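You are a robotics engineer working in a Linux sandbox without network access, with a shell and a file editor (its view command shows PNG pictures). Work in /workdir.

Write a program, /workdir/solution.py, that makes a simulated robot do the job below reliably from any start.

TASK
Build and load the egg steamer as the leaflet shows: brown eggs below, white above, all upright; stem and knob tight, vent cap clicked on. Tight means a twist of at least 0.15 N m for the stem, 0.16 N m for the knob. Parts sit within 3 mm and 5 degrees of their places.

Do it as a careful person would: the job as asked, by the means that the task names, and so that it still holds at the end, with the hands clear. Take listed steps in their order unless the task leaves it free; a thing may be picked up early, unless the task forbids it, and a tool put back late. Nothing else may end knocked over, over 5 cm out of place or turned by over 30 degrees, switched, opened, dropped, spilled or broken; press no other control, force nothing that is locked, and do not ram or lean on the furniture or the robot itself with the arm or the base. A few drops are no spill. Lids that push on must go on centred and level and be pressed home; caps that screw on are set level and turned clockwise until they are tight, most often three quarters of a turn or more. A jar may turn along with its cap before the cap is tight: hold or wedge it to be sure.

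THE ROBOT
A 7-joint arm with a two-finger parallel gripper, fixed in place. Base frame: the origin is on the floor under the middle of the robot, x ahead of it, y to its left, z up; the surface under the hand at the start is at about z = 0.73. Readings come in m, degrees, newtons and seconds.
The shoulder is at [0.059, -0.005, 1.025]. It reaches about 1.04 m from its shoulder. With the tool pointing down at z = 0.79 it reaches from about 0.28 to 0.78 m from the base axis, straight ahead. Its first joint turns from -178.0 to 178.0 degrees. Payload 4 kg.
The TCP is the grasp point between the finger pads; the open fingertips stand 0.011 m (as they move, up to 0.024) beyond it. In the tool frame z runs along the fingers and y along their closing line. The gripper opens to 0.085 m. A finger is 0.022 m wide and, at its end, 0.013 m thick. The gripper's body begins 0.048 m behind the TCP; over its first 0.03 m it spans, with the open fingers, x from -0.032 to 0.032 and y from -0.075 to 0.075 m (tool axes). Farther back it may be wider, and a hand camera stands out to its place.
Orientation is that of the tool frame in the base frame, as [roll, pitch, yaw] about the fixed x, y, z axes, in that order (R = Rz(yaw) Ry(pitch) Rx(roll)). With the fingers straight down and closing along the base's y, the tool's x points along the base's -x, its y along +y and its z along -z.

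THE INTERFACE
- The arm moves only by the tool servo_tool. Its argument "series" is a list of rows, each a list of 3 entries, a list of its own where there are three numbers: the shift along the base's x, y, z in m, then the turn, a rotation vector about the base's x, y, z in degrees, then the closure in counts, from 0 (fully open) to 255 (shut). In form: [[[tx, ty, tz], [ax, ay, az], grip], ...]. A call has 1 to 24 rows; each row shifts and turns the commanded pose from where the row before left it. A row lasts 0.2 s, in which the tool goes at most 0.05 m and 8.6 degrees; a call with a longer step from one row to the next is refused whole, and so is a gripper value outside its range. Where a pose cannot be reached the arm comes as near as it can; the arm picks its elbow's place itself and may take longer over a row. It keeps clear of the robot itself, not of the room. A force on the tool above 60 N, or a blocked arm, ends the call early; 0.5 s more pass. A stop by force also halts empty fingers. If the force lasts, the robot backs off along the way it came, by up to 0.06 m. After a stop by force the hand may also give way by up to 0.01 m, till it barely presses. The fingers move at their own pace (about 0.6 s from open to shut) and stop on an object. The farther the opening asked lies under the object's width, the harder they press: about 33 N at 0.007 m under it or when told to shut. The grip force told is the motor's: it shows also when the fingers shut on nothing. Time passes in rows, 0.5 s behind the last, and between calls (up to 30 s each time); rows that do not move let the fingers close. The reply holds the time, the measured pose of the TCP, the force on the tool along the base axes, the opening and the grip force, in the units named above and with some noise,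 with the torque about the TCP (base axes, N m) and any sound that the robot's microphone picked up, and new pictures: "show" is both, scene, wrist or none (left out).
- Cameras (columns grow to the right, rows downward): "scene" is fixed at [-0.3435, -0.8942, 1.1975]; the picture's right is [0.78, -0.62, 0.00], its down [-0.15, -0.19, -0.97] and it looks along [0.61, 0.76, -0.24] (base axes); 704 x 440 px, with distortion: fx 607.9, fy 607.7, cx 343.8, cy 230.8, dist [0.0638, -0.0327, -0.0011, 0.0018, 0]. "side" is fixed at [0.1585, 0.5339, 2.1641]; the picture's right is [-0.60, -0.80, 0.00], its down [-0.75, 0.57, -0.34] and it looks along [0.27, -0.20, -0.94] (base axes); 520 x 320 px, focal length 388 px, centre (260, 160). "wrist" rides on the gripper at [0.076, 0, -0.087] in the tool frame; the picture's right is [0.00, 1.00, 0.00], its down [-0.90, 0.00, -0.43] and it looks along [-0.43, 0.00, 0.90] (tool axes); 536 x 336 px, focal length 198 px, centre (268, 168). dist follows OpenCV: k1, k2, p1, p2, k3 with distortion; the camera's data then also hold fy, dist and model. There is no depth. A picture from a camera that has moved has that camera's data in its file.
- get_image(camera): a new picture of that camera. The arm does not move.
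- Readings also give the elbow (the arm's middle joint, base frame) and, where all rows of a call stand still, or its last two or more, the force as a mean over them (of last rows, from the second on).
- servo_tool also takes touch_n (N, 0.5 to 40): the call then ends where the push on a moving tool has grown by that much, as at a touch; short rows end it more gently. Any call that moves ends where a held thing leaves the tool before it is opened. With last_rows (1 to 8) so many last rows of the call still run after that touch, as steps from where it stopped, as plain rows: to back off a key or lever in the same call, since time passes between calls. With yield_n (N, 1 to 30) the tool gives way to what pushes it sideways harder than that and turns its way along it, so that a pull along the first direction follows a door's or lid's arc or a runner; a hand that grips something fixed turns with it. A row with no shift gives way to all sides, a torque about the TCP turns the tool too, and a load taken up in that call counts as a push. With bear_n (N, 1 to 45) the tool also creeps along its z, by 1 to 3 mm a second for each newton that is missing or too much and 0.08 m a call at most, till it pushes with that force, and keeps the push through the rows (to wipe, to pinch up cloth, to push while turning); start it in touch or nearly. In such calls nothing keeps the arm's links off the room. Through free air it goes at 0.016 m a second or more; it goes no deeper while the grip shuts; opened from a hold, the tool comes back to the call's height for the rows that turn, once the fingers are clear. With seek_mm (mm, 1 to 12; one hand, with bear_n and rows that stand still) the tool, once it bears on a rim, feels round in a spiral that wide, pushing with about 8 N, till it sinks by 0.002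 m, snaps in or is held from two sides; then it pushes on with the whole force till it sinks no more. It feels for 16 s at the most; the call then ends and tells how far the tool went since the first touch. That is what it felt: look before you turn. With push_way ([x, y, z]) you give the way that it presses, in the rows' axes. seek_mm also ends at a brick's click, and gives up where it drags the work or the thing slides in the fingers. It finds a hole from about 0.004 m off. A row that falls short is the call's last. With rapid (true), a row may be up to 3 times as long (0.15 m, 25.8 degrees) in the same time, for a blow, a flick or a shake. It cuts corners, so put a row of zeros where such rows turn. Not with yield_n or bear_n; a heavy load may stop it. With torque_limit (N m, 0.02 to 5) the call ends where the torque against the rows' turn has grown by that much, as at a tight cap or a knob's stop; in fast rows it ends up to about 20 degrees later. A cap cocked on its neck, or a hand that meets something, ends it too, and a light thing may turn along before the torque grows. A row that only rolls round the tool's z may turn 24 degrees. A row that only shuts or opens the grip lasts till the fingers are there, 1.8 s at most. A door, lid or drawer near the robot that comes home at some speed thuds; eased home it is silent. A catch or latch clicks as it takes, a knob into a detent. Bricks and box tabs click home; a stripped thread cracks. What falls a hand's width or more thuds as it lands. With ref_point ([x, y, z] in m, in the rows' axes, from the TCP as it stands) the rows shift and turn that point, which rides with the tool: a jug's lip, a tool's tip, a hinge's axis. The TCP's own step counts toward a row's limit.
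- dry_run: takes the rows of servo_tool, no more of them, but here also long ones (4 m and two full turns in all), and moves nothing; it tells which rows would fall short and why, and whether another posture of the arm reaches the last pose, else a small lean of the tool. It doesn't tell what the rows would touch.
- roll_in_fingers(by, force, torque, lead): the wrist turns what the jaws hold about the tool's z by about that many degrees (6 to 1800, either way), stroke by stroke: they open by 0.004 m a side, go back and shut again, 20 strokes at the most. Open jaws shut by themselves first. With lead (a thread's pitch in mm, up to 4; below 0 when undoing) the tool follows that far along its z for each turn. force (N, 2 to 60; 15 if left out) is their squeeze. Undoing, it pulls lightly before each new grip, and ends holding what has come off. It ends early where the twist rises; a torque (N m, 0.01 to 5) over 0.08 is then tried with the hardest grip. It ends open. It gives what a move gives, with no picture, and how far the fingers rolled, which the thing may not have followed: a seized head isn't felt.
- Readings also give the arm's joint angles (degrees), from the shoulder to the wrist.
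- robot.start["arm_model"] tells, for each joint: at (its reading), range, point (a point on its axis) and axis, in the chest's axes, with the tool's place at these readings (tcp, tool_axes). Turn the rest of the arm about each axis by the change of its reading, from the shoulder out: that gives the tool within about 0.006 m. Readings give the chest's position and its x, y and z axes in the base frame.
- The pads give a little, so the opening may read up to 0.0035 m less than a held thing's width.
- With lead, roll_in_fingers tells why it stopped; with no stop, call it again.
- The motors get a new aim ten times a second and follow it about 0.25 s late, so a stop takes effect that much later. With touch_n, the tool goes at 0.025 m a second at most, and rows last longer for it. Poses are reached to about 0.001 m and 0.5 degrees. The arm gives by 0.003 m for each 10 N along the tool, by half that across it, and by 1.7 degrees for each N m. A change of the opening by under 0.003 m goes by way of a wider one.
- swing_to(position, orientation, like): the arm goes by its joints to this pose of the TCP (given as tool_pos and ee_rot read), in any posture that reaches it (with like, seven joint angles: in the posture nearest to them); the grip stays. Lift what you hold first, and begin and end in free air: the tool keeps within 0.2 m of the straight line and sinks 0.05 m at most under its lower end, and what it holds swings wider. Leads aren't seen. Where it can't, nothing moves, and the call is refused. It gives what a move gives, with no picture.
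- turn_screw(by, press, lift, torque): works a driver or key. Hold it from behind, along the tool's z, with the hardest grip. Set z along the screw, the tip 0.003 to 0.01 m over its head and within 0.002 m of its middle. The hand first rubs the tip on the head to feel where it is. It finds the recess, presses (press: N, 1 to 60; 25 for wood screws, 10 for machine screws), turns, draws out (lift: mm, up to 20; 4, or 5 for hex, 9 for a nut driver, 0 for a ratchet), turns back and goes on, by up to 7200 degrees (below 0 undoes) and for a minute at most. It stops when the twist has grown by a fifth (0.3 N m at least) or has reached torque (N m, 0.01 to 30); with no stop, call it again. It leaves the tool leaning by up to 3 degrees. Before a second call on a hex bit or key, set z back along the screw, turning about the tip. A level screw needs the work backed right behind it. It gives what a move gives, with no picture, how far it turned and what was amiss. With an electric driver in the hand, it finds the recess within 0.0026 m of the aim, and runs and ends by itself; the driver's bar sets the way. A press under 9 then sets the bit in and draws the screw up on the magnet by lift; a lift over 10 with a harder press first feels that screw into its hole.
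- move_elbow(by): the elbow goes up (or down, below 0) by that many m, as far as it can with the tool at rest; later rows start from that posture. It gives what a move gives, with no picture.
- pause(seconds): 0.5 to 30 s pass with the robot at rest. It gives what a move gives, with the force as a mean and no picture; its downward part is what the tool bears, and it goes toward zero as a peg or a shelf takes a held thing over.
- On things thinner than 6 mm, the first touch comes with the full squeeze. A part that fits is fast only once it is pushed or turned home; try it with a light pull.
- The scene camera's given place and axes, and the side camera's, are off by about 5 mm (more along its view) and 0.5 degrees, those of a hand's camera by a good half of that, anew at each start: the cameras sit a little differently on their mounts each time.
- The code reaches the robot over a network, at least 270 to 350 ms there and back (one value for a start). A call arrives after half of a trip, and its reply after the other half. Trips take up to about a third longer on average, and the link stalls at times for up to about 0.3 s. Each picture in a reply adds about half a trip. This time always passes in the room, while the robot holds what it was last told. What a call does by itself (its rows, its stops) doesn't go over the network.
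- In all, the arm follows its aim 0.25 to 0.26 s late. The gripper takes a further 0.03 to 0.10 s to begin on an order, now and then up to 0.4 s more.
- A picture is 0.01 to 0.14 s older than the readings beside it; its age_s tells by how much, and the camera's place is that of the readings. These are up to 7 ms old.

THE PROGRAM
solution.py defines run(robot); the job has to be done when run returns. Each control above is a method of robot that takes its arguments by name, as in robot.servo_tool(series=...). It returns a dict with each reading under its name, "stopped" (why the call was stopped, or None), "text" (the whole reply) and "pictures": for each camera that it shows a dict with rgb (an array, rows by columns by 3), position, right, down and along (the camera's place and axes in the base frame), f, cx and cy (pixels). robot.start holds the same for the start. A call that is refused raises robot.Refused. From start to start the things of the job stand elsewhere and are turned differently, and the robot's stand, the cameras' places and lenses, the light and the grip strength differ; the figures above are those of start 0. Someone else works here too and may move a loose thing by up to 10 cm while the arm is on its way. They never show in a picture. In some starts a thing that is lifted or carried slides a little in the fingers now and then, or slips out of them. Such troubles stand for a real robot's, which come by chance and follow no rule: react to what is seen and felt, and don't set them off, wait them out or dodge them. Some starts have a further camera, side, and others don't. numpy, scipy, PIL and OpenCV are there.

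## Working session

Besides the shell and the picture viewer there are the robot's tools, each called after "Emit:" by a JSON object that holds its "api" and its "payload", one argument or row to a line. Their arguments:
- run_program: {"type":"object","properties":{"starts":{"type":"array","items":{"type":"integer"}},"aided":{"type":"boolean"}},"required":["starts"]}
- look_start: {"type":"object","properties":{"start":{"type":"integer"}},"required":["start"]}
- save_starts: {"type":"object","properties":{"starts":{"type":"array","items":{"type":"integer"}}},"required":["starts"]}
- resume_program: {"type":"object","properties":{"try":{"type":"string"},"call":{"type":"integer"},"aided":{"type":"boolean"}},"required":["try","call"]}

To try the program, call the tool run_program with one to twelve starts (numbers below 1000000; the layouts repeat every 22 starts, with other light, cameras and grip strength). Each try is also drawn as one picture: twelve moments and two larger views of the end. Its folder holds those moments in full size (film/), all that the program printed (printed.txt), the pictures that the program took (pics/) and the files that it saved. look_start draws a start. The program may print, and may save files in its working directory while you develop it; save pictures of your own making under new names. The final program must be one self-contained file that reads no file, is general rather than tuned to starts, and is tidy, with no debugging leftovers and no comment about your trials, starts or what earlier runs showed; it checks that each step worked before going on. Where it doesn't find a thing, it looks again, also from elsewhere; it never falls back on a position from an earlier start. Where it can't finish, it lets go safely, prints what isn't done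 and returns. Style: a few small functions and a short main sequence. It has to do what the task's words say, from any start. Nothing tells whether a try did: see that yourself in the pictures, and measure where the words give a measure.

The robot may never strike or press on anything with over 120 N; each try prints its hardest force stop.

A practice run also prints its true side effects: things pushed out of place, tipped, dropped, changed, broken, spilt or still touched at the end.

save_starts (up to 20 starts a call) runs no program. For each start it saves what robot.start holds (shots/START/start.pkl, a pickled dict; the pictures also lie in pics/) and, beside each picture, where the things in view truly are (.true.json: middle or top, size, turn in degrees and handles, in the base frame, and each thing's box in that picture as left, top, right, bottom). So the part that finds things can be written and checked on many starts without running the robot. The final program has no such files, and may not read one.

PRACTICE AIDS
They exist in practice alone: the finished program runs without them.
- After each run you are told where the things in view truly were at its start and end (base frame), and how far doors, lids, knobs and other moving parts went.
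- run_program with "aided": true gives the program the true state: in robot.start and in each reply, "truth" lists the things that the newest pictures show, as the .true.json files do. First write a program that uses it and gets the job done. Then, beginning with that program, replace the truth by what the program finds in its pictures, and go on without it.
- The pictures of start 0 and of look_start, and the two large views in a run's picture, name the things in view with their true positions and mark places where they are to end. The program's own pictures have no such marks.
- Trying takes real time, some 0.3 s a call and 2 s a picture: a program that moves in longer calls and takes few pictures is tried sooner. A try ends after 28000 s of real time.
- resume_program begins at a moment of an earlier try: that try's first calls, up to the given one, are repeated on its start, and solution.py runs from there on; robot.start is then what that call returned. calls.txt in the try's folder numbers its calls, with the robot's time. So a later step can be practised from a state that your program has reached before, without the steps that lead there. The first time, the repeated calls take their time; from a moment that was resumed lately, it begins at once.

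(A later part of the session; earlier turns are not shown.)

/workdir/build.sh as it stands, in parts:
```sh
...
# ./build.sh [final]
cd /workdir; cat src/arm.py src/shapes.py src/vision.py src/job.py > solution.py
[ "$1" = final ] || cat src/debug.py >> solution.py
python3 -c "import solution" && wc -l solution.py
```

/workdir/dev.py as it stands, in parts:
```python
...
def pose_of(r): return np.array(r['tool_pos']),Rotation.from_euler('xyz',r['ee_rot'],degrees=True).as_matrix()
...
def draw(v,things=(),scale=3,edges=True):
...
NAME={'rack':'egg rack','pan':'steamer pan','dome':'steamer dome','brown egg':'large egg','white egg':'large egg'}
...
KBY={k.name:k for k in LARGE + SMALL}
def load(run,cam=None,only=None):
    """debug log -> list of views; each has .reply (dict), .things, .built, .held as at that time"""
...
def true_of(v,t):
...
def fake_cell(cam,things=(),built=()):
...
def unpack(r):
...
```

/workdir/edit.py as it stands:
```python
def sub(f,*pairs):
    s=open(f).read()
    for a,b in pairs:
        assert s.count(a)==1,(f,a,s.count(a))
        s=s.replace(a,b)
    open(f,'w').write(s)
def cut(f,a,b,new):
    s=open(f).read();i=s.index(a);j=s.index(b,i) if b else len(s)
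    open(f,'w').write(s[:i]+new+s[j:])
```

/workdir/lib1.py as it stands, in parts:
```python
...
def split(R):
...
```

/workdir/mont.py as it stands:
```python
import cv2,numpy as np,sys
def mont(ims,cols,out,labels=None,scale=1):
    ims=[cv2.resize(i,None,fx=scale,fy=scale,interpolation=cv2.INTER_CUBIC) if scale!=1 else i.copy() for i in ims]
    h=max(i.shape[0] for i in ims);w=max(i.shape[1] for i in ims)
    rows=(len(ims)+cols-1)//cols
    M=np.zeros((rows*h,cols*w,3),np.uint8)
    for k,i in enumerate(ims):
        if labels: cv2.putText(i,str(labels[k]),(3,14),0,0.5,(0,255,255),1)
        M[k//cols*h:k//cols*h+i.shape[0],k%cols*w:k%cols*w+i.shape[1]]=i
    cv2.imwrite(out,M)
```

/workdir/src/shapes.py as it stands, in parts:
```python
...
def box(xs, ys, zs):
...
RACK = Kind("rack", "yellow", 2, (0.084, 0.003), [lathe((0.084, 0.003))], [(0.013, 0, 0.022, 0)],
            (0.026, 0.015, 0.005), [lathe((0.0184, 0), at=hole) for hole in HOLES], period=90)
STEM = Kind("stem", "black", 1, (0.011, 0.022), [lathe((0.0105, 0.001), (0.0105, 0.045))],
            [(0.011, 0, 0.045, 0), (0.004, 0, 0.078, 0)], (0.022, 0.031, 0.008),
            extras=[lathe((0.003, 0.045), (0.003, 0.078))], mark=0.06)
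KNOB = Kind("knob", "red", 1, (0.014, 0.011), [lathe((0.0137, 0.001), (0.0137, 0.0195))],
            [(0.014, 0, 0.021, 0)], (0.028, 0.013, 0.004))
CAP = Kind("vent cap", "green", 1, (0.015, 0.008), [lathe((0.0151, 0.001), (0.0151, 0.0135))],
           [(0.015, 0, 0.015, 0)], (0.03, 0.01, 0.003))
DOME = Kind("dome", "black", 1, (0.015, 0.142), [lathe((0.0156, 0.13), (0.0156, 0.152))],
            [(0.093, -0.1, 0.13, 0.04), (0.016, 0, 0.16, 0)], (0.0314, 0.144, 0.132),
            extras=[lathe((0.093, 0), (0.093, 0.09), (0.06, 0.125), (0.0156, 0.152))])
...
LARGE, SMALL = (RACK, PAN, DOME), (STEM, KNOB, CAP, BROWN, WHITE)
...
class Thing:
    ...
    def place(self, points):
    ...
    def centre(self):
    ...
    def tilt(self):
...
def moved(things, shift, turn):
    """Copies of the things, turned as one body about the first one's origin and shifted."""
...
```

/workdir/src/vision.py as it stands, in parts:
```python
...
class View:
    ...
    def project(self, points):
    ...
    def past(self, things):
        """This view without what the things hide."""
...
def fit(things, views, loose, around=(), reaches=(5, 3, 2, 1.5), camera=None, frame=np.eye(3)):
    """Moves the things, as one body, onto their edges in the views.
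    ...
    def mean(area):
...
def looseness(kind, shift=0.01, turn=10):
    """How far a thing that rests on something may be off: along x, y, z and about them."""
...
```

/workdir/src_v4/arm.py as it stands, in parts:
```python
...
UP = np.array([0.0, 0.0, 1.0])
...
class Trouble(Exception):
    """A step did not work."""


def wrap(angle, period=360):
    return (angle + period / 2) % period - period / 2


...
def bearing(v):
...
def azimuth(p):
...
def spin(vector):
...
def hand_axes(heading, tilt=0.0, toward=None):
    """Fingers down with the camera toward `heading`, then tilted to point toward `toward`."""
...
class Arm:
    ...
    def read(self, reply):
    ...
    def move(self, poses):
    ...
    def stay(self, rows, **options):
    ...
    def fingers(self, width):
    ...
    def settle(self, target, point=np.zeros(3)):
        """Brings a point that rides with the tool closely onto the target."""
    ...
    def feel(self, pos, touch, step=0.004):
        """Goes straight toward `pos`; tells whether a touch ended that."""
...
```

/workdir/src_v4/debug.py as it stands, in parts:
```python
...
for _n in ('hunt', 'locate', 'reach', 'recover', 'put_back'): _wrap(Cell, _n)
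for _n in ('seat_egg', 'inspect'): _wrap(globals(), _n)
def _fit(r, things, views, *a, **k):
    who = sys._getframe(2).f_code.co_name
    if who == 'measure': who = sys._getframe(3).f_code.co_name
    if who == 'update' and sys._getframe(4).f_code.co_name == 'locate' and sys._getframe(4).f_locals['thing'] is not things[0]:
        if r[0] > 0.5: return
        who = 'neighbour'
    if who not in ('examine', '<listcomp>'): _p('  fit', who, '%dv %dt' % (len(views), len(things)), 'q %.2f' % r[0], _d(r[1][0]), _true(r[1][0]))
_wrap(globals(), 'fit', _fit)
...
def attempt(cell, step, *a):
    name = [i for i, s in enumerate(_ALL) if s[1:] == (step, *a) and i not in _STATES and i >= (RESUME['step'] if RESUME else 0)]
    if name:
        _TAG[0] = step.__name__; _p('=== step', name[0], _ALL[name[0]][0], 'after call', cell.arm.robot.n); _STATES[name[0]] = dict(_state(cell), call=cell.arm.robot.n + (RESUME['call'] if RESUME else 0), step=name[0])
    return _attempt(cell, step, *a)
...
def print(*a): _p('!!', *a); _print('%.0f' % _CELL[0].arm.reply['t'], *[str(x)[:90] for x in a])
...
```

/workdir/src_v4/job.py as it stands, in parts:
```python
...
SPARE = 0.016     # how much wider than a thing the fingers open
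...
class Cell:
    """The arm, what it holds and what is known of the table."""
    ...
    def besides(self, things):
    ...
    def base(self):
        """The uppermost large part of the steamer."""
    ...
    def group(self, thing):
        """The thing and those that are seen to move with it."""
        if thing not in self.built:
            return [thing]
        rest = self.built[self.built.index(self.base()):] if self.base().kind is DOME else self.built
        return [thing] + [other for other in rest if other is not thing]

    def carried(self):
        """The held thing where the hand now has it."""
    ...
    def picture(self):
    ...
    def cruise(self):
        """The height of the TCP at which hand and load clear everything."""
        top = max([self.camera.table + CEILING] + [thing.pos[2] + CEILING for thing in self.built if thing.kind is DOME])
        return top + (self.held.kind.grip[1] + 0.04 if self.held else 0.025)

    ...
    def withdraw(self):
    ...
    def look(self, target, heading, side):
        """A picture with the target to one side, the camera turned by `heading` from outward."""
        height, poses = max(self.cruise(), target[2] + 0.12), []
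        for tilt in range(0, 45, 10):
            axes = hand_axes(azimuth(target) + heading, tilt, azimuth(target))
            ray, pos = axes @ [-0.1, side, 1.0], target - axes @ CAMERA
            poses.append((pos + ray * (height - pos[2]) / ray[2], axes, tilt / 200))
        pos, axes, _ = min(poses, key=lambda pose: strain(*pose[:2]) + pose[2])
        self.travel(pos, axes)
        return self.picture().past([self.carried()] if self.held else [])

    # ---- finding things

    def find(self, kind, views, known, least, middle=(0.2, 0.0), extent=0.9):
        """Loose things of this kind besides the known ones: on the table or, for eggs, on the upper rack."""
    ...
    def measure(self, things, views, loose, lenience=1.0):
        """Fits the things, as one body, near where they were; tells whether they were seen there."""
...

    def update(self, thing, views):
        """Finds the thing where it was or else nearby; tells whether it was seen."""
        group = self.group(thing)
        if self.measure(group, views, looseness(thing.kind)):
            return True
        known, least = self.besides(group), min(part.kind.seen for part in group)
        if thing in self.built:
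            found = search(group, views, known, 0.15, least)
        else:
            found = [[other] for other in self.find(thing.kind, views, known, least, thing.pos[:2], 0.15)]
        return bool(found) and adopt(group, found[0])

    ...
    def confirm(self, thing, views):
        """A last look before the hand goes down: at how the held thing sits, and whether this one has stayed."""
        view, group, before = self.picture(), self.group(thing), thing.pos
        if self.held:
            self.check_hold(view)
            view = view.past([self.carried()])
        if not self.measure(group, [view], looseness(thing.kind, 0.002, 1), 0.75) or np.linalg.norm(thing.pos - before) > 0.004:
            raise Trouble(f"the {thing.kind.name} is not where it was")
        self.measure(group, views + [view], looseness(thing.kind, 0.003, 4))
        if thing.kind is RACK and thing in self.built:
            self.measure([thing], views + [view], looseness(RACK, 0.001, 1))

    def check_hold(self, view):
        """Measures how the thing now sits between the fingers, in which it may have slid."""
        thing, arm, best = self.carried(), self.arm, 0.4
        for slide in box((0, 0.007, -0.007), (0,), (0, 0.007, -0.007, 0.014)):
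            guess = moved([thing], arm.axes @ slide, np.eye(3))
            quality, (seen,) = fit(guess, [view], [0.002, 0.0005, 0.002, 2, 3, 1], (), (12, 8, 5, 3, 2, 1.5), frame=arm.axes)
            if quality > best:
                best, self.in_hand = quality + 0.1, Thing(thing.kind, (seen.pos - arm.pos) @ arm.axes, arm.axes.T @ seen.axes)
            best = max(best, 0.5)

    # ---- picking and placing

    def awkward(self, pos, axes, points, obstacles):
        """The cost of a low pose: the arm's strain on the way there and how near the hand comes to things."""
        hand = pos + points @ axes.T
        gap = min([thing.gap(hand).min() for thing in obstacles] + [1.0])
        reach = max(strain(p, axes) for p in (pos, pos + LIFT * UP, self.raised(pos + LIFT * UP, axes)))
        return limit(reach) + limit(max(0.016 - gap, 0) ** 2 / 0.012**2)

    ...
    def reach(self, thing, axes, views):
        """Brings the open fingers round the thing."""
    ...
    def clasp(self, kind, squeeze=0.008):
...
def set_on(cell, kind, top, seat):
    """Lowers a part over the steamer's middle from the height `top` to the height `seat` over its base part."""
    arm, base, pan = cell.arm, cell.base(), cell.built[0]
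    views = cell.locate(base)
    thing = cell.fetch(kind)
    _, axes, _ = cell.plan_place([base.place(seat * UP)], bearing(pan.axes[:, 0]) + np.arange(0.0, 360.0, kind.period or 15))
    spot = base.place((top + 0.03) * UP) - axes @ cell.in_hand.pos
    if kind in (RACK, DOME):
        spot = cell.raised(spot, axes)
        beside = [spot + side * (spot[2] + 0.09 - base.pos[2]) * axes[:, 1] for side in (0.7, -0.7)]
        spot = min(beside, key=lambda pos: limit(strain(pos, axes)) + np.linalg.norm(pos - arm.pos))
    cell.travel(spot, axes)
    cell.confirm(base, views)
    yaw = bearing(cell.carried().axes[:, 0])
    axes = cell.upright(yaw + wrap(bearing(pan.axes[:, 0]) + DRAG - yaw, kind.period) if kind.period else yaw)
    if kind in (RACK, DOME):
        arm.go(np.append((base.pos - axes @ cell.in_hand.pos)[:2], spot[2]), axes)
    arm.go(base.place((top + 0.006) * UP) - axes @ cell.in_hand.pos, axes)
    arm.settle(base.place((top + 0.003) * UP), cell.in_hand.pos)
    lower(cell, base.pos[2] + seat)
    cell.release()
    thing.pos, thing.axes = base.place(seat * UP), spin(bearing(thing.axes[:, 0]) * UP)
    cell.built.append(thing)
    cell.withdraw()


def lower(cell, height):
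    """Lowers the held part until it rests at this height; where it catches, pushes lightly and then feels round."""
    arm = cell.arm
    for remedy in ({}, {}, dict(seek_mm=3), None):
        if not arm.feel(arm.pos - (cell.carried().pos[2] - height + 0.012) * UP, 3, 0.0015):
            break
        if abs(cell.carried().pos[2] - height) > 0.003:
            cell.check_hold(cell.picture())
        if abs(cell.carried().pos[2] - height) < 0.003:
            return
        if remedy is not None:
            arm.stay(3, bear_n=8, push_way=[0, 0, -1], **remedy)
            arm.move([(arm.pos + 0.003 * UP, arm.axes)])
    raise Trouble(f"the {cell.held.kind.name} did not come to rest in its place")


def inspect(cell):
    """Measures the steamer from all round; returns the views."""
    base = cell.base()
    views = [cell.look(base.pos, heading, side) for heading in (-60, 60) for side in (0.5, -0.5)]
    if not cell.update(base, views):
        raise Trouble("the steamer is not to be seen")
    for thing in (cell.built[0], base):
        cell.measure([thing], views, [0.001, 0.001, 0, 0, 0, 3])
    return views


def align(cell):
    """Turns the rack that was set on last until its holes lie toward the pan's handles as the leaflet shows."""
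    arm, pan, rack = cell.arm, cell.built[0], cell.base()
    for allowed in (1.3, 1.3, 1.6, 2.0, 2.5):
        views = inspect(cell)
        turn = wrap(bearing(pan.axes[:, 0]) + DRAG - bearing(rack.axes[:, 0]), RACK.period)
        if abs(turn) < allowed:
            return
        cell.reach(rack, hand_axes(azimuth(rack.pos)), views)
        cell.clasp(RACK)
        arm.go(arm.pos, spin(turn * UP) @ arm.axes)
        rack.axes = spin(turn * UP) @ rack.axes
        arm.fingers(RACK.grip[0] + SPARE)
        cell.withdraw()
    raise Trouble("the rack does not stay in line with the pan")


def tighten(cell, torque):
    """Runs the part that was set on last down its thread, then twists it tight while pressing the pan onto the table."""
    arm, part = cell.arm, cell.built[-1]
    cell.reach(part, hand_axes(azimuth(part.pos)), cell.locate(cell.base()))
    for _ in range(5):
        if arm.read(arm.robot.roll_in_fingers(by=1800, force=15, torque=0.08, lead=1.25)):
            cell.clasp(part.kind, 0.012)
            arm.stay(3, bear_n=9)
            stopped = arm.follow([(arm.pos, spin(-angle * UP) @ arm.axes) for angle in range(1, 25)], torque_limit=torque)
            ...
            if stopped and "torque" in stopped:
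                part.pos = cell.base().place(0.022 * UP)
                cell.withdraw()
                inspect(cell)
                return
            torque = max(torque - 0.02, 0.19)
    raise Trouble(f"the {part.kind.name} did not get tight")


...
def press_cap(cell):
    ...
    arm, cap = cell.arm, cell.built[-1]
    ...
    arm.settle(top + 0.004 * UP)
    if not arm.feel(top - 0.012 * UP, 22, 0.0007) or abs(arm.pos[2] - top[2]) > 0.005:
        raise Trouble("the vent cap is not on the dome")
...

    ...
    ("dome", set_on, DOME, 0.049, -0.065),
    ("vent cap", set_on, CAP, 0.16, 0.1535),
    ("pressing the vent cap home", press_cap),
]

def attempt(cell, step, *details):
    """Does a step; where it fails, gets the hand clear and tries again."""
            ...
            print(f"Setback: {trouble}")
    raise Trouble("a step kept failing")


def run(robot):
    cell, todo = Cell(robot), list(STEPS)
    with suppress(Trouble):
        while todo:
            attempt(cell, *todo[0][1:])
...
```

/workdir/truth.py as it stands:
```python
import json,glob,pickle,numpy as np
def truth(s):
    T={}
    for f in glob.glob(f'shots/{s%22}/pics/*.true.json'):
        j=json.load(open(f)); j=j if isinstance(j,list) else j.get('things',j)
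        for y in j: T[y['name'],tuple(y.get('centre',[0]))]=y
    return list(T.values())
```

```bash
cd /workdir && cat > t31.py <<'EOF'
# check_hold on the recorded in-hand pictures, against the truth
from dev import *
import types
if len(sys.argv)>1 and sys.argv[1]!='-': exec(open(sys.argv[1]).read())
H={'rack':.011,'stem':.039,'knob':.0105,'vent cap':.0075,'dome':.08,'brown egg':.0023,'white egg':.0023}
D=pickle.load(open('v/held.pkl','rb'));E={};first={}
for name,r in D:
    n,a,b=r['in_hand']
    if len(sys.argv)>2 and n not in sys.argv[2].split(','): continue
    key=(name.split()[0].split(':')[0][:11],tuple(r['source'][0]));again=key in first;a,b=first.setdefault(key,(a,b))
    v=unpack(r);P,R=pose_of(r['pose']);c=fake_cell(v.camera);c.arm=types.SimpleNamespace(pos=P,axes=R,reply=dict(finger_force=10))
    c.held=v.held;c.in_hand=c.grasped=Thing(KBY[n],a,b)
    p0=c.carried().place(H[n]*UP);t0=c.held.tilt();c.check_hold(v);p1=c.carried().place(H[n]*UP)
    T=[u for u in r['truth'] or [] if u['name']==NAME.get(n,n)]
    if not T: continue
    t=min(T,key=lambda u:np.linalg.norm(np.array(u['centre'])-p1));e0=(p0-t['centre'])@R*1000;e1=(p1-t['centre'])@R*1000
    E.setdefault((n,again),[]).append(np.r_[e0,e1])
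    if np.linalg.norm(e1)>2.5: print(name,n,'again' if again else '','prior',e0.round(1),'fit',e1.round(1),'tilt %.0f %.0f true'%(t0,c.held.tilt()),t['tilt'])
for k,e in E.items():
    e=np.array(e);print(k,len(e),'prior',e[:,:3].mean(0).round(1),e[:,:3].std(0).round(1),'fit',e[:,3:].mean(0).round(1),e[:,3:].std(0).round(1))
EOF
python3 -c "
import pickle;D=pickle.load(open('/workdir/v/held.pkl','rb'));print([d[0] for d in D[:5]])"; time python3 t31.py
```

```text
['022_start45', '022_start45', '022_start45', '022_start45', '022_start46']
028_start44 knob again prior [ 0.4 -0.3 -1. ] fit [ 1.6 -0.  -2. ] tilt 0 1 true 0
028_start44 knob again prior [-0.   0.5 -1.2] fit [ 0.9  0.5 -2.3] tilt 0 0 true 0
028_start44 knob again prior [ 0.8  0.1 -0.7] fit [ 1.5  0.1 -2.2] tilt 0 0 true 0
028_start52 stem  prior [ 1.2  0.5 -2.2] fit [ 2.7 -0.2 -1.4] tilt 0 1 true 0
028_start53 knob  prior [ 0.3  0.2 -0.5] fit [ 1.6 -0.  -2.1] tilt 0 2 true 0
028_start57 stem again prior [-1.  -0.7  0. ] fit [-3.1 -0.4  2.6] tilt 1 3 true 1
028_start57 stem again prior [-1.1 -0.   0.1] fit [-0.8 -0.6 -4.4] tilt 1 5 true 1
028_start61 knob again prior [ 0.5  0.1 -0.2] fit [ 2.2 -0.  -1.8] tilt 2 0 true 0
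028_start61 knob again prior [ 0.9 -0.1  0.2] fit [ 2.  -0.3 -1.7] tilt 2 0 true 0
028_start61 knob again prior [ 1.  -0.   0.2] fit [ 2.2 -0.2 -1.7] tilt 2 0 true 0
028_start61 knob again prior [0.7 0.4 0.1] fit [ 2.   0.3 -1.6] tilt 3 1 true 1
028_start61 knob again prior [0.7 0.4 0.3] fit [ 2.1  0.3 -1.5] tilt 2 0 true 0
028_start61 knob again prior [ 0.7 -0.2  0.4] fit [ 1.9 -0.3 -1.6] tilt 2 1 true 0
('rack', False) 38 prior [ 0.  -0.  -0.3] [0.6 0.3 0.7] fit [-0.  0. -0.] [0.5 0.6 0.7]
('rack', True) 16 prior [-0.2  0.1  0.3] [0.5 0.4 0.9] fit [-0.2  0.  -0. ] [0.4 0.4 0.8]
('stem', False) 19 prior [-0.   0.  -0.1] [0.6 0.4 1. ] fit [ 0.3  0.1 -0.2] [0.8 0.5 0.8]
('brown egg', False) 106 prior [ 0.2  0.1 -0.8] [0.7 0.4 0.9] fit [-0.2  0.1 -0.1] [0.5 0.5 0.6]
('knob', False) 18 prior [-0.1  0.   0.5] [0.5 0.4 0.9] fit [ 0.2  0.  -0.4] [0.7 0.5 1. ]
('white egg', False) 78 prior [ 0.1 -0.  -1. ] [0.8 0.3 1.1] fit [ 0.  -0.  -0.4] [0.5 0.5 0.7]
('dome', False) 17 prior [ 0.  -0.1 -0. ] [0.6 0.4 0.8] fit [ 0.1 -0.  -0.1] [0.4 0.4 0.4]
('vent cap', False) 16 prior [ 0.1 -0.1  0.2] [0.4 0.3 0.7] fit [-0.1 -0.   0.1] [0.3 0.3 0.8]
('dome', True) 2 prior [-0.2 -0.3 -8.9] [0.2 0.3 5.7] fit [-0.2 -0.4 -0.9] [0.1 0.3 0.7]
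('stem', True) 12 prior [-0.2  0.1 -0.1] [0.7 0.3 0.8] fit [-0.1 -0.1 -0.3] [1.1 0.5 1.6]
('knob', True) 21 prior [0.6 0.  0.1] [0.4 0.3 0.6] fit [ 1.5 -0.1 -1.5] [0.5 0.3 0.4]
('brown egg', True) 2 prior [-1.9 -0.1 -0.4] [0.5 0.1 0.2] fit [-0.7 -0.3  0.4] [0.9 0.  0.7]
real	3m24.918s
user	3m24.672s
sys	0m0.240s
```

```bash
cd /workdir && python3 - <<'EOF'
from edit import *
cut('src/job.py','    def check_hold(','    # ---- picking and placing','''    def check_hold(self, view):
        """Measures how the thing now sits between the fingers, in which it may have slid or, an egg, turned."""
        arm, best = self.arm, 0.4
        thing = seen = self.carried()
        for slide in box((0, 0.007, -0.007), (0,), (0, 0.007, -0.007, 0.014)):
            guess = moved([thing], arm.axes @ slide, np.eye(3))
            quality, (fitted,) = fit(guess, [view], [0.002, 0.0005, 0.002, 2, 3, 1], (), (12, 8, 5, 3, 2, 1.5), frame=arm.axes)
            if quality > best:
                best, seen = quality + 0.1, fitted
            best = max(best, 0.5)
        if thing.kind in EGGS or np.linalg.norm(view.project(seen.centre()) - view.project(thing.centre())) > 3:
            self.in_hand = Thing(thing.kind, (seen.pos - arm.pos) @ arm.axes, arm.axes.T @ seen.axes)

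''')
EOF
time python3 t31.py - "stem,knob,dome,vent cap,rack"
```

```text
022_start58 knob  prior [-1.6 -0.3  2.5] fit [-1.6 -0.3  2.5] tilt 0 0 true 0
028_start52 stem  prior [ 1.2  0.5 -2.2] fit [ 1.2  0.5 -2.2] tilt 0 0 true 0
028_start63 dome again prior [ 0.  -0.  -3.2] fit [ 0.  -0.  -3.2] tilt 0 0 true 0
('rack', False) 38 prior [ 0.  -0.  -0.3] [0.6 0.3 0.7] fit [ 0.  -0.  -0.3] [0.6 0.3 0.7]
('rack', True) 16 prior [-0.2  0.1  0.3] [0.5 0.4 0.9] fit [-0.2  0.1  0.3] [0.5 0.4 0.9]
('stem', False) 19 prior [-0.   0.  -0.1] [0.6 0.4 1. ] fit [ 0.1  0.1 -0.1] [0.7 0.4 1. ]
('knob', False) 18 prior [-0.1  0.   0.5] [0.5 0.4 0.9] fit [-0.1  0.   0.5] [0.5 0.4 0.9]
('dome', False) 17 prior [ 0.  -0.1 -0. ] [0.6 0.4 0.8] fit [ 0.1 -0.   0.1] [0.6 0.4 0.7]
('vent cap', False) 16 prior [ 0.1 -0.1  0.2] [0.4 0.3 0.7] fit [ 0.1 -0.1  0.2] [0.4 0.3 0.7]
('dome', True) 2 prior [-0.2 -0.3 -8.9] [0.2 0.3 5.7] fit [-0.2 -0.4 -2.4] [0.2 0.3 0.8]
('stem', True) 12 prior [-0.2  0.1 -0.1] [0.7 0.3 0.8] fit [-0.2  0.1 -0.1] [0.7 0.3 0.8]
('knob', True) 21 prior [0.6 0.  0.1] [0.4 0.3 0.6] fit [0.6 0.  0.1] [0.4 0.3 0.6]
real	1m43.407s
user	1m43.149s
sys	0m0.299s
```

```bash
cd /workdir && for s in 44 57 61; do echo "--- $s"; sed 's/ q \[[^]]*\]//' runs/028_start$s/trace.txt | awk '/step (3|8) /{f=1} /step (4|9) /{f=0} f' | grep -E "touch_n': 3|bear_n|release|!!|step" | cut -c1-250 | head -14; done; echo; for d in runs/022_* runs/028_*; do grep 'held release \(stem\|knob\|rack\|vent\|dome\)' $d/trace.txt | awk '{for(i=1;i<=NF;i++) if($i ~ /\]$/) {printf "%s:%s ", $4, $i; break}}'; echo; done
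```

```text
--- 44
 249.1 === step 3 stem after call 114
 301.2      #143 st 16 {'touch_n': 3} [0.5148, 0.0859, 0.8232] F [0.4, -0.2, 0.4] Mz -0.03 w 0.0219 21.5 ['stopped in row 6: TOUCH']
 303.4      #145 st 3 {'bear_n': 8, 'push_way': [0, 0, -1]} [0.514, 0.0855, 0.8164] F [3.8, 1.1, -1.1] Mz 0.03 w 0.0219 21.1 ['mean force: [2.02, 1.24, 0.21]']
 307.2      #147 st 9 {'touch_n': 3} [0.5128, 0.0851, 0.8164] F [0.2, 0.2, 0.7] Mz -0.02 w 0.0219 21.1 ['stopped in row 4: TOUCH']
 308.8   held release stem [0.5114 0.0847 0.7771] tilt 0.5@18 yaw -1.2
 867.2 === step 8 knob after call 387
 918.7      #415 st 14 {'touch_n': 3} [0.5126, 0.0832, 0.8779] F [0.1, -0.1, 0.7] Mz 0.03 w 0.0274 21.3 ['stopped in row 5: TOUCH']
 920.6      #417 st 3 {'bear_n': 8, 'push_way': [0, 0, -1]} [0.5126, 0.0835, 0.8774] F [-3.4, 0.0, 8.2] Mz 0.01 w 0.0274 21.6 ['mean force: [-2.24, -0.02, 7.1]']
 924.5      #419 st 11 {'touch_n': 3} [0.5121, 0.0834, 0.8771] F [-1.0, 1.0, 0.2] Mz 0.02 w 0.0274 21.6 ['stopped in row 3: TOUCH']
 926.0      #421 st 3 {'bear_n': 8, 'push_way': [0, 0, -1]} [0.5119, 0.0838, 0.8746] F [-1.9, 2.9, 3.6] Mz -0.01 w 0.0274 21.5 ['mean force: [-2.01, 1.74, 5.41]']
 929.6      #423 st 13 {'touch_n': 3} [0.5119, 0.0838, 0.8746] F [-0.7, 3.4, 1.0] Mz 0.01 w 0.0274 21.8 ['stopped in row 3: TOUCH']
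 931.1      #425 st 3 {'bear_n': 8, 'push_way': [0, 0, -1], 'seek_mm': 3} [0.5115, 0.0792, 0.8734] F [4.3, 1.8, 4.9] Mz 0.04 w 0.0274 20.7 ['mean force: [-0.5, -0.06, 7.59]', 'the tool went since the first touch: [-0.0005, -0.0046, -0.0011]']
 950.7      #427 st 13 {'touch_n': 3} [0.5089, 0.0791, 0.8734] F [2.7, 0.9, 1.2] Mz 0.01 w 0.0274 21.0 ['stopped in row 3: TOUCH']
 952.2 !! Setback: the knob did not come to rest in its place
--- 57
 219.1 === step 3 stem after call 97
 276.1      #131 st 15 {'touch_n': 3} [0.5383, 0.1336, 0.8235] F [-1.8, -1.0, 0.4] Mz -0.01 w 0.0217 19.8 ['stopped in row 5: TOUCH']
 277.8      #133 st 3 {'bear_n': 8, 'push_way': [0, 0, -1]} [0.5384, 0.1337, 0.8233] F [-3.3, -2.2, 8.6] Mz 0.01 w 0.0217 20.3 ['mean force: [-2.69, -1.82, 7.13]']
 281.4      #135 st 17 {'touch_n': 3} [0.5381, 0.133, 0.8224] F [-0.7, -0.3, -1.0] Mz -0.02 w 0.0217 20.3 ['stopped in row 3: TOUCH']
 282.8      #137 st 3 {'bear_n': 8, 'push_way': [0, 0, -1]} [0.5384, 0.1339, 0.8162] F [-2.3, -1.6, 6.2] Mz -0.02 w 0.0217 20.6 ['mean force: [-2.08, -1.25, 2.38]']
 286.4      #139 st 13 {'touch_n': 3} [0.5379, 0.1342, 0.8163] F [0.2, -0.8, -0.8] Mz 0.01 w 0.0217 20.6 ['stopped in row 3: TOUCH']
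 287.7   held release stem [0.5374 0.1341 0.776 ] tilt 0.4@6 yaw -8.7
--- 61
 218.4 === step 3 stem after call 95
 273.5      #124 st 16 {'touch_n': 3} [0.463, 0.079, 0.8169] F [0.1, -1.1, 0.2] Mz 0.04 w 0.0216 23.5 ['stopped in row 10: TOUCH']
 276.3   held release stem [0.4634 0.0797 0.777 ] tilt 0.4@44 yaw -2.2
1081.4 === step 8 knob after call 490
1134.7      #520 st 13 {'touch_n': 3} [0.4649, 0.0817, 0.8789] F [-0.2, 0.8, 0.3] Mz 0.01 w 0.0277 23.6 ['stopped in row 4: TOUCH']
1136.4      #522 st 3 {'bear_n': 8, 'push_way': [0, 0, -1]} [0.4652, 0.082, 0.8764] F [-2.7, -0.7, 10.9] Mz 0.01 w 0.0277 23.8 ['mean force: [-1.66, -0.79, 7.06]']
1140.0      #524 st 15 {'touch_n': 3} [0.4652, 0.082, 0.8764] F [-0.7, -0.3, 1.0] Mz 0.02 w 0.0277 23.6 ['stopped in row 3: TOUCH']
1141.5      #526 st 3 {'bear_n': 8, 'push_way': [0, 0, -1]} [0.4653, 0.082, 0.8764] F [-1.4, -0.7, 8.6] Mz 0.01 w 0.0277 23.6 ['mean force: [-1.44, -0.35, 7.56]']
1145.1      #528 st 14 {'touch_n': 3} [0.4653, 0.082, 0.8764] F [0.4, -0.4, 0.9] Mz -0.01 w 0.0277 23.5 ['stopped in row 2: TOUCH']
1146.4      #530 st 3 {'bear_n': 8, 'push_way': [0, 0, -1], 'seek_mm': 3} [0.4667, 0.0783, 0.8762] F [1.8, 4.6, 7.2] Mz -0.04 w 0.0277 23.1 ['mean force: [-0.43, -0.84, 7.72]', 'the tool went since the first touch: [0.0014, -0.0037, -0.0001]']
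1166.0      #532 st 14 {'touch_n': 3} [0.4651, 0.0763, 0.8766] F [1.1, 1.0, 0.3] Mz -0.05 w 0.0277 23.6 ['stopped in row 3: TOUCH']
1167.5 !! Setback: the knob did not come to rest in its place
1190.3      #549 st 13 {'touch_n': 3} [0.4643, 0.0765, 0.8782] F [0.0, -0.5, -0.3] Mz 0.02 w 0.0277 23.0 ['stopped in row 4: TOUCH']
1192.0      #551 st 3 {'bear_n': 8, 'push_way': [0, 0, -1]} [0.4645, 0.0766, 0.8763] F [-1.6, -0.4, 10.3] Mz -0.03 w 0.0277 23.8 ['mean force: [-1.12, -0.47, 6.44]']

rack:0.7306] 
rack:0.7507] stem:0.7768] rack:] knob:0.8481] dome:0.7529] vent:0.9064] 
rack:0.7507] stem:] rack:0.8177] knob:] 
rack:0.7505] stem:0.7759] rack:0.8169] knob:0.8465] dome:0.7544] vent:0.9057] 
rack:0.7504] stem:0.7755] rack:0.8163] knob:0.8489] dome:0.7528] vent:0.9056] 
rack:] stem:] rack:0.8173] knob:0.8472] dome:] vent:] 
rack:0.7496] stem:0.7752] rack:0.8164] knob:0.8459] dome:0.7516] vent:0.9046] 
rack:0.7492] stem:0.7746] rack:0.8155] knob:0.8473] dome:0.7508] vent:0.9045] 
rack:0.7511] stem:0.7771] rack:0.8181] knob:0.8485] dome:0.7528] vent:0.9072] 
rack:0.7498] stem:0.7779] rack:0.8175] knob:] dome:0.7531] vent:0.9053] 
rack:0.7501] stem:0.7764] rack:0.8175] knob:0.8474] dome:0.7522] vent:0.9063] 
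rack:0.7512] stem:0.7757] rack:0.8174] knob:0.8502] dome:0.7521] vent:0.9069] 
rack:0.7499] stem:0.7763] rack:0.8177] knob:0.8478] dome:0.7527] vent:0.9059] 
rack:0.7502] stem:0.7765] rack:0.8173] knob:0.8475] dome:0.7524] vent:0.9058] 
rack:0.7505] stem:] 
rack:] stem:0.7762] rack:0.8172] knob:0.8471] dome:0.7524] vent:0.9057] 
rack:0.7501] stem:] rack:0.8169] knob:0.8461] 
rack:] stem:] rack:0.8171] knob:0.8477] dome:0.7527] vent:] 
rack:0.7502] stem:] rack:0.8151] knob:0.8456] dome:0.7529] vent:0.9057] 
rack:0.7504] stem:0.7756] rack:0.8166] knob:0.8475] dome:0.7522] vent:0.9062] 
```

```bash
cd /workdir && cat > t32.py <<'EOF'
# the pan under the dome
from dev import *
for f in sorted(glob.glob('runs/02[28]_*/log.pkl')):
    L=pickle.load(open(f,'rb'))
    idx=[i for i,r in enumerate(L) if 'built' in r and r['built'] and r['things'][r['built'][-1]][0]=='dome'][:2]
    if not idx: del L;continue
    V=[unpack(L[i]) for i in idx];del L
    v=V[0];pan,dome=v.built[0],v.built[-1];rack=[t for t in v.built if t.kind is RACK][-1]
    tp,td=true_of(v,pan),true_of(v,dome)
    q1,(d,)=fit([dome],V,looseness(DOME))
    out=''
    for around in ([],[d]):
        q2,(p,)=fit([pan],V,[.003,.003,0,0,0,3],around);out+=' pan q %.2f err %s'%(q2,((p.pos-tp['centre'])[:2]*1000).round(1))
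    q3,(k,)=fit([rack],V,[.003,.003,0,0,0,3],[t for t in v.built if t.kind in EGGS])
    print(f[5:16],'dome q %.2f'%q1,((d.pos-td['centre'])[:2]*1000).round(1),out,'| before: pan',((pan.pos-tp['centre'])[:2]*1000).round(1),'rack',((rack.pos-tp['centre'])[:2]*1000).round(1),'| rack q %.2f'%q3,((k.pos-tp['centre'])[:2]*1000).round(1),'true off',((np.array(td['centre'])-tp['centre'])[:2]*1000).round())
cv2.imwrite('v/a.png',np.hstack([draw(v,[p,d],2) for v in V]))
EOF
python3 t32.py
```

```text
022_start46 dome q 0.92 [ 0.3 -0.1]  pan q 0.24 err [0.4 0.1] pan q 0.83 err [ 0.4 -0. ] | before: pan [0.6 0.9] rack [0.6 0.9] | rack q 0.15 [0.3 0.9] true off [1. 1.]
022_start48 dome q 0.89 [ 0.  -0.1]  pan q 0.25 err [-0.2  0.1] pan q 0.86 err [-0.1  0. ] | before: pan [0.5 0.3] rack [0.5 0.3] | rack q 0.10 [0.1 0.7] true off [1. 1.]
022_start49 dome q 0.76 [-0.8  0.1]  pan q 0.19 err [-0.4  0. ] pan q 0.61 err [-0.4 -0.1] | before: pan [-0.4  0.9] rack [-0.4  0.9] | rack q 0.05 [-1.   0.1] true off [ 0. -1.]
022_start50 dome q 0.84 [ 0.3 -0.3]  pan q 0.28 err [ 0.5 -0.3] pan q 0.77 err [ 0.5 -0.3] | before: pan [ 0.4 -0.2] rack [ 0.4 -0.2] | rack q 0.20 [0.9 0.3] true off [0. 0.]
022_start51 dome q 0.82 [ 0.6 -0.3]  pan q 0.26 err [-0.5  0.1] pan q 0.80 err [-0.4 -0.1] | before: pan [-0.7  0.5] rack [-0.7  0.5] | rack q 0.10 [-1.   0.4] true off [-1.  1.]
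022_start58 dome q 0.81 [-0.8 -0.5]  pan q 0.24 err [-1.5  0.2] pan q 0.81 err [-1.5 -0.1] | before: pan [-0.8  0. ] rack [-0.8  0. ] | rack q 0.03 [-1.9  1. ] true off [0. 0.]
028_start44 dome q 0.80 [0.2 0.4]  pan q 0.29 err [ 0.3 -0.6] pan q 0.79 err [ 0.2 -0.6] | before: pan [-0.1 -0.6] rack [ 0.  -1.1] | rack q 0.21 [ 0.1 -0.9] true off [ 1. -1.]
028_start52 dome q 0.86 [-0.1  0.2]  pan q 0.27 err [0.1 0.2] pan q 0.83 err [0.1 0.2] | before: pan [-0.   0.1] rack [0.  0.9] | rack q 0.14 [-1.5  0.8] true off [1. 1.]
028_start53 dome q 0.82 [-0.4 -0.1]  pan q 0.23 err [-0.6 -0.4] pan q 0.82 err [-0.8 -0.6] | before: pan [-0.6 -0.4] rack [-0.5  0.3] | rack q 0.09 [-1.6  0.2] true off [0. 1.]
028_start54 dome q 0.85 [0.5 0.2]  pan q 0.23 err [1.  0.1] pan q 0.86 err [ 1.  -0.1] | before: pan [0.9 0.1] rack [ 1.3 -0.6] | rack q 0.06 [ 1.1 -0.4] true off [3. 1.]
028_start55 dome q 0.83 [0.2 0.9]  pan q 0.27 err [-0.7  1.1] pan q 0.82 err [-0.7  1. ] | before: pan [-0.6  1. ] rack [0.1 1.6] | rack q 0.17 [-0.7  1.6] true off [-1.  2.]
028_start56 dome q 0.85 [-0.2  0.3]  pan q 0.28 err [-0.4 -0.3] pan q 0.79 err [-0.4 -0.5] | before: pan [-0.3 -0.4] rack [ 0.6 -0.5] | rack q 0.15 [-1.1 -0.6] true off [ 1. -2.]
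028_start59 dome q 0.83 [-0.6 -0.2]  pan q 0.28 err [-0.8 -0.3] pan q 0.78 err [-0.7 -0.4] | before: pan [-0.5 -0.2] rack [-1.3  0.3] | rack q 0.12 [-3.3 -0.1] true off [-2. -1.]
028_start61 dome q 0.92 [0.3 0. ]  pan q 0.32 err [0.2 0.4] pan q 0.86 err [0.2 0.3] | before: pan [0.2 0.6] rack [0.3 0.2] | rack q 0.15 [-0.2  0.2] true off [1. 0.]
028_start62 dome q 0.86 [-0.2  0.2]  pan q 0.24 err [-0.1 -0.3] pan q 0.85 err [-0.  -0.4] | before: pan [ 0.3 -0.6] rack [0.1 0.4] | rack q 0.09 [ 3.1 -8.7] true off [-1.  1.]
028_start63 dome q 0.87 [-0.5 -0.2]  pan q 0.28 err [-1.1 -0.4] pan q 0.85 err [-1.  -0.6] | before: pan [-0.8 -0.6] rack [-1.1 -0. ] | rack q 0.06 [0.3 0.5] true off [-1.  0.]
```

```bash
cd /workdir && sed -n '/^def press_cap/,/^STEPS/p' src_v3/job.py; sed 's/ q \[[^]]*\]//' runs/022_start50/trace.txt | awk '/step 12/{f=1} f' | grep -E "touch_n|bear_n|release|!!|step|heard" | cut -c1-220; for s in 54 55 59 61 62 63; do sed 's/ q \[[^]]*\]//' runs/028_start$s/trace.txt | awk '/step 13/{f=1} f' | grep -E "touch_n" | head -3| cut -c1-220; done
```

```text
def press_cap(cell):
    """Presses the cap home with the shut fingertips; if it is not heard to snap, tries it with a light pull."""
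    arm, cap = cell.arm, cell.built[-1]
    axes, top = hand_axes(azimuth(cap.pos)), cap.place((0.015 + fingertip(0.0)) * UP)
    cell.travel(top + 0.03 * UP, axes)
    arm.fingers(0.0)
    arm.settle(top + 0.008 * UP)
    if not arm.feel(top - 0.006 * UP, 3, 0.001):
        raise Trouble("the vent cap is not on the dome")
    arm.heard = ""
    arm.stay(8, bear_n=22)
    cell.withdraw()
    if "snap" not in arm.heard or True:
        cell.reach(cap, axes, [])
        cell.clasp(CAP)
        start, before = arm.pos, arm.force()
        arm.feel(start + 0.003 * UP, 8, 0.0005)
        pull = before - arm.force()
        arm.feel(start - 0.002 * UP, 5, 0.0005)
        arm.fingers(CAP.grip[0] + SPARE)
        cell.withdraw()
        if pull < 1.2:
            raise Trouble("the vent cap has not clicked on")


STEPS = [
1717.7 === step 12 vent cap after call 772
1746.2      #789 st 15 {'touch_n': 5} [0.4585, -0.1833, 0.7628] F [0.2, 0.7, -1.0] Mz 0.01 w 0.0459 0.1 
1767.1      #800 st 8 {'touch_n': 4} [0.4721, 0.1148, 0.9345] F [0.1, 0.7, 1.5] Mz 0.01 w 0.03 31.8 ['stopped in row 7: TOUCH']
1769.5   held release vent cap [0.4729 0.1113 0.906 ] tilt 0.3@144 yaw 95.5
1772.1 === step 13 pressing the vent cap home after call 802
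1781.2      #808 st 14 {'touch_n': 3} [0.473, 0.1119, 0.9447] F [-0.5, -0.4, 1.2] Mz -0.02 w 0.0 28.7 ['heard: snap', 'stopped in row 12: TOUCH']
1784.4      #809 st 8 {'bear_n': 22} [0.473, 0.1119, 0.9445] F [-5.8, -1.9, 21.4] Mz -0.04 w 0.0 29.7 ['mean force: [-5.37, -1.19, 19.42]']
1791.8      #815 st 15 {'touch_n': 5} [0.4732, 0.1111, 0.9366] F [-0.1, -0.2, 0.1] Mz -0.03 w 0.0455 0.1 
1801.0      #819 st 7 {'touch_n': 8} [0.4738, 0.1118, 0.9344] F [-0.2, -0.1, -2.4] Mz -0.01 w 0.0294 30.8 
1805.7      #821 st 10 {'touch_n': 5} [0.4728, 0.111, 0.9319] F [-0.9, -0.2, 2.4] Mz 0.0 w 0.0294 31.7 
1678.1      #720 st 23 {'touch_n': 22} [0.4428, 0.0759, 0.9432] F [-3.8, -1.8, 19.3] Mz 0.02 w 0.0001 21.2 ['heard: snap']
1693.3      #729 st 23 {'touch_n': 22} [0.4427, 0.0758, 0.9434] F [-0.6, -1.1, 1.1] Mz 0.0 w 0.0 21.1 ['stopped in row 23: TOUCH']
1620.9      #681 st 24 {'touch_n': 22} [0.5354, 0.0847, 0.9433] F [-5.0, -0.6, 19.2] Mz -0.02 w 0.0 13.2 ['heard: snap']
1635.2      #689 st 24 {'touch_n': 22} [0.5348, 0.0854, 0.9432] F [-3.0, 1.8, 18.6] Mz -0.04 w 0.0001 12.8 
1648.5      #696 st 24 {'touch_n': 22} [0.5373, 0.0839, 0.9431] F [-4.1, -0.6, 18.2] Mz 0.02 w 0.0002 13.2 
1865.2      #865 st 23 {'touch_n': 22} [0.521, 0.1826, 0.9431] F [-3.9, -2.4, 18.6] Mz 0.0 w 0.0001 22.2 ['heard: snap']
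1880.5      #874 st 23 {'touch_n': 22} [0.5193, 0.1836, 0.9431] F [-4.3, -1.3, 18.0] Mz 0.02 w 0.0003 21.8 
1893.5      #881 st 23 {'touch_n': 22} [0.5201, 0.1841, 0.9431] F [-3.4, 0.2, 19.6] Mz 0.01 w 0.0 21.1 
1999.7      #882 st 24 {'touch_n': 22} [0.4649, 0.0675, 0.9434] F [-0.4, 0.4, 1.2] Mz -0.01 w 0.0001 13.9 ['heard: snap', 'stopped in row 24: TOUCH']
2780.1      #1368 st 24 {'touch_n': 22} [0.4858, 0.1286, 0.9432] F [-0.8, 0.5, 1.3] Mz 0.01 w 0.0001 16.0 ['heard: snap', 'stopped in row 24: TOUCH']
1529.8      #684 st 24 {'touch_n': 22} [0.4859, 0.1311, 0.9434] F [-0.1, 0.9, 0.1] Mz 0.0 w 0.0 22.1 ['heard: snap', 'stopped in row 24: TOUCH']
```

```bash
cd /workdir && python3 - <<'EOF'
from edit import *
sub('src/arm.py',('''    """A step did not work."""
''','''    """A step did not work."""


class Defeat(Exception):
    """A step has failed too often."""
'''))
sub('src/job.py',
('''        if thing not in self.built:
            return [thing]
        rest = self.built[self.built.index(self.base()):] if self.base().kind is DOME else self.built
        return [thing] + [other for other in rest if other is not thing]
''','''        return [thing] + [other for other in self.built if other is not thing and thing in self.built]
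'''),
('''        """The thing and those that are seen to move with it."""''','''        """The thing and those that move with it."""'''),
('''        return self.picture().past([self.carried()] if self.held else [])
''','''        return self.picture().past([self.carried()] if self.held else [])

    def look_round(self, target):
        return [self.look(target, heading, side) for heading in (-60, 60) for side in (0.5, -0.5)]
'''),
('''    def update(self, thing, views):
''','''    def stands(self, thing, views, pos, within):
        """Tells whether the views show the thing standing at `pos`."""
        thing.pos = pos
        return self.measure([thing], views, looseness(thing.kind, 0.003, 3)) and np.linalg.norm(thing.pos - pos) < within

    def update(self, thing, views):
'''),
('''        if thing.kind is RACK and thing in self.built:
            self.measure([thing], views + [view], looseness(RACK, 0.001, 1))
''','''        if thing.kind in LARGE and len(group) > 1:
            self.measure([thing], views + [view], looseness(thing.kind, 0.001, 1))
'''),
('''    thing.pos, thing.axes = base.place(seat * UP), spin(bearing(thing.axes[:, 0]) * UP)
    cell.built.append(thing)
    cell.withdraw()
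''','''    thing.pos, thing.axes = base.place(seat * UP), spin(bearing(thing.axes[:, 0]) * UP)
    cell.withdraw()
    if not cell.stands(thing, cell.look_round(thing.centre()), thing.pos, 0.01):
        raise Trouble(f"the {kind.name} has not stayed in its place")
    cell.built.append(thing)
'''),
('''    views = [cell.look(base.pos, heading, side) for heading in (-60, 60) for side in (0.5, -0.5)]
''','''    views = cell.look_round(base.centre())
'''),
('''def tighten(cell, torque):
''','''def centre(cell):
    """Shifts the dome until it stands in the middle of the pan."""
    arm, pan, dome = cell.arm, cell.built[0], cell.base()
    for allowed in (0.0018, 0.0018, 0.002, 0.0022, 0.0025):
        views = inspect(cell)
        if np.linalg.norm((dome.pos - pan.pos)[:2]) < allowed:
            return
        cell.reach(dome, hand_axes(azimuth(dome.pos)), views)
        cell.clasp(DOME)
        arm.settle(np.append(pan.pos[:2], arm.pos[2] + 0.004))
        arm.feel(arm.pos - 0.015 * UP, 3, 0.001)
        arm.fingers(DOME.grip[0] + SPARE)
        cell.withdraw()
    raise Trouble("the dome does not stay in the middle of the pan")


def tighten(cell, torque):
'''),
('''                part.pos = cell.base().place(0.022 * UP)
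                cell.withdraw()
                inspect(cell)
                return
            torque = max(torque - 0.02, 0.19)
    raise Trouble(f"the {part.kind.name} did not get tight")
''','''                cell.withdraw()
                if cell.stands(part, inspect(cell), cell.base().place(0.022 * UP), 0.003):
                    return
                break
            torque = max(torque - 0.02, 0.19)
    raise Trouble(f"the {part.kind.name} did not get tight in its place")
'''),
('''    if not arm.feel(top - 0.012 * UP, 22, 0.0007) or''','''    if not arm.feel(top - 0.022 * UP, 18, 0.0012) or'''),
('''    ("vent cap", set_on, CAP, 0.16, 0.1535),
    ("pressing the vent cap home", press_cap),
''','''    ("centring the dome", centre),
    ("vent cap", set_on, CAP, 0.16, 0.1535),
    ("pressing the vent cap home", press_cap),
    ("checking the dome", centre),
'''),
('''    raise Trouble("a step kept failing")
''','''    raise Defeat
'''),
('''    with suppress(Trouble):
        while todo''','''    with suppress(Defeat):
        while todo'''),
('''    with suppress(Trouble):
        attempt(cell, Cell.stand_clear)''','''    with suppress(Defeat):
        attempt(cell, Cell.stand_clear)'''))
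cut('src/job.py','def lower(','def inspect(','''def lower(cell, height):
    """Lowers the held part and pushes it lightly down to this height; where it stays caught, feels round for its seat."""
    arm = cell.arm

    def above():
        return cell.carried().pos[2] - height

    for allowed, push in ((0, {}), (0.002, {}), (0.0025, dict(seek_mm=3)), (0.0035, None)):
        if not arm.feel(arm.pos - (above() + 0.012) * UP, 3, 0.0015):
            break
        if 0 < allowed < abs(above()):
            cell.check_hold(cell.picture())
        if abs(above()) < allowed:
            return
        if push is not None:
            arm.stay(3, bear_n=8, push_way=[0, 0, -1], **push)
            arm.move([(arm.pos + 0.003 * UP, arm.axes)])
    caught_by_thread = cell.held.kind in (STEM, KNOB) and arm.feel(arm.pos + 0.012 * UP, 2.5, 0.0006)
    if not (caught_by_thread and arm.feel(arm.pos - 0.02 * UP, 3, 0.001)):
        raise Trouble(f"the {cell.held.kind.name} did not come to rest in its place")


''')
EOF
grep -n "def stands" -A5 src/job.py
```

```text
156:    def stands(self, thing, views, pos, within):
157-        """Tells whether the views show the thing standing at `pos`."""
158-        thing.pos = pos
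159-        return self.measure([thing], views, looseness(thing.kind, 0.003, 3)) and np.linalg.norm(thing.pos - pos) < within
160-
161-    def update(self, thing, views):
```

```bash
cd /workdir && python3 - <<'EOF'
from edit import *
sub('src/job.py',
('''    def stands(self, thing, views, pos, within):
        """Tells whether the views show the thing standing at `pos`."""
        thing.pos = pos
        return self.measure([thing], views, looseness(thing.kind, 0.003, 3)) and np.linalg.norm(thing.pos - pos) < within

''',''),
('''for thing in self.built if thing.kind is DOME])''','''for thing in self.besides([]) if thing.kind is DOME])'''),
('''
    def look_round(self, target):
        return [self.look(target, heading, side) for heading in (-60, 60) for side in (0.5, -0.5)]
''',''),
('''    views = cell.look_round(base.centre())
''','''    views = [cell.look(base.centre(), heading, side) for heading in (-60, 60) for side in (0.5, -0.5)]
'''),
('''    thing.pos, thing.axes = base.place(seat * UP), spin(bearing(thing.axes[:, 0]) * UP)
    cell.withdraw()
    if not cell.stands(thing, cell.look_round(thing.centre()), thing.pos, 0.01):
        raise Trouble(f"the {kind.name} has not stayed in its place")
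    cell.built.append(thing)
''','''    thing.axes = spin(bearing(thing.axes[:, 0]) * UP)
    cell.built.append(thing)
    try:
        verify(cell, base, seat, 0.005)
    except Trouble:
        cell.built.remove(thing)
        raise
'''),
('''def align(cell):
''','''def verify(cell, base, height, within):
    """Withdraws the hand and checks that the part set on last is seen at this height over `base`."""
    part = cell.built[-1]
    part.pos = base.place(height * UP)
    cell.withdraw()
    seen = cell.measure([part], inspect(cell), looseness(part.kind, 0.002, 3))
    if not seen or abs(part.pos[2] - base.pos[2] - height) > within:
        raise Trouble(f"the {part.kind.name} is not in its place")


def align(cell):
'''),
('''                cell.withdraw()
                if cell.stands(part, inspect(cell), cell.base().place(0.022 * UP), 0.003):
                    return
                break
''','''                return verify(cell, cell.base(), 0.022, 0.003)
'''),
('did not get tight in its place','did not get tight'))
sub('src/debug.py',("for _n in ('seat_egg', 'inspect')","for _n in ('seat_egg', 'inspect', 'centre')"),
("    name = [i for i, s in enumerate(_ALL) if s[1:] == (step, *a) and","    name = [i for i, s in enumerate(_ALL) if s[1].__name__ == step.__name__ and s[2:] == a and"),
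("    if who not in ('examine', '<listcomp>'):","    if who not in ('examine', '<listcomp>') and (who != 'check_hold' or r[0] > 0.6):"))
EOF
cat > t33.py <<'EOF'
# stem and knob on their own in the pictures after tightening
from dev import *
for f in sorted(glob.glob('runs/02[28]_*/log.pkl')):
    L=pickle.load(open(f,'rb'));out=f[5:16]
    for n in ('stem','knob'):
        idx=[i for i,r in enumerate(L) if 'built' in r and r['built'] and r['things'][r['built'][-1]][0]==n and r['tag']=='inspect'][:4]
        if not idx: continue
        V=[unpack(L[i]) for i in idx];v=V[0];c=fake_cell(v.camera,v.things,v.built);part=v.built[-1]
        c.update(c.base(),V);q,(p,)=fit([part],V,looseness(part.kind,0.002,3),c.besides([part]))
        out+=' | %s q %.2f dz %.1f dxy %s'%(n,q,(p.pos[2]-c.base().pos[2]-.022)*1000,((p.pos-c.base().pos)[:2]*1000).round(1))
    print(out);del L
EOF
python3 t33.py
```

```text
022_start45
022_start46 | stem q 0.70 dz -0.4 dxy [ 0.  -0.1] | knob q 0.81 dz -0.5 dxy [-0.2 -0.6]
022_start47 | stem q 0.72 dz -0.4 dxy [-0.  -0.3] | knob q 0.78 dz -0.6 dxy [-0.   0.5]
022_start48 | stem q 0.72 dz -0.4 dxy [-0.2 -0. ] | knob q 0.82 dz -0.7 dxy [-0.5 -0.3]
022_start49 | stem q 0.74 dz -0.5 dxy [0.2 0.1] | knob q 0.80 dz -0.5 dxy [-0.1 -0.6]
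022_start50 | stem q 0.68 dz -0.0 dxy [-0. -0.] | knob q 0.83 dz -0.4 dxy [-0.1 -0.4]
022_start51 | stem q 0.68 dz -0.2 dxy [0.2 0.2] | knob q 0.82 dz -0.4 dxy [ 0.7 -0. ]
022_start58 | stem q 0.74 dz -0.6 dxy [ 0.2 -0.2] | knob q 0.81 dz -0.3 dxy [-0.3 -0.2]
028_start44 | stem q 0.65 dz -0.3 dxy [0.3 0.5] | knob q 0.79 dz -0.2 dxy [0.1 0.4]
028_start52 | stem q 0.67 dz -0.0 dxy [ 0.6 -0.1] | knob q 0.75 dz -0.3 dxy [ 0.  -0.7]
028_start53 | stem q 0.72 dz -0.4 dxy [0.1 0.5] | knob q 0.79 dz -0.4 dxy [-0.1 -0.4]
028_start54 | stem q 0.73 dz -0.5 dxy [-0.7 -0. ] | knob q 0.75 dz -0.6 dxy [-0.   0.5]
028_start55 | stem q 0.70 dz -0.2 dxy [ 0.  -0.3] | knob q 0.80 dz -0.4 dxy [-0.5 -0.5]
028_start56 | stem q 0.70 dz -0.4 dxy [-0.4  0.4] | knob q 0.82 dz -0.4 dxy [-0.5  0.2]
028_start57 | stem q 0.76 dz -0.6 dxy [-0.5  0.3]
028_start59 | stem q 0.66 dz -0.6 dxy [ 0.8 -0.1] | knob q 0.79 dz -0.4 dxy [ 0.7 -0.2]
028_start60 | stem q 0.65 dz -0.5 dxy [0.2 0.5] | knob q 0.81 dz -0.3 dxy [0.2 0.3]
028_start61 | stem q 0.71 dz -0.5 dxy [-0.2 -0.5] | knob q 0.81 dz -0.4 dxy [-0.   0.1]
028_start62 | stem q 0.76 dz -0.5 dxy [-1.1  0.1] | knob q 0.75 dz -0.4 dxy [-0.1 -0.4]
028_start63 | stem q 0.70 dz -0.3 dxy [ 0.6 -0.3] | knob q 0.76 dz -0.5 dxy [ 0.6 -0.5]
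```

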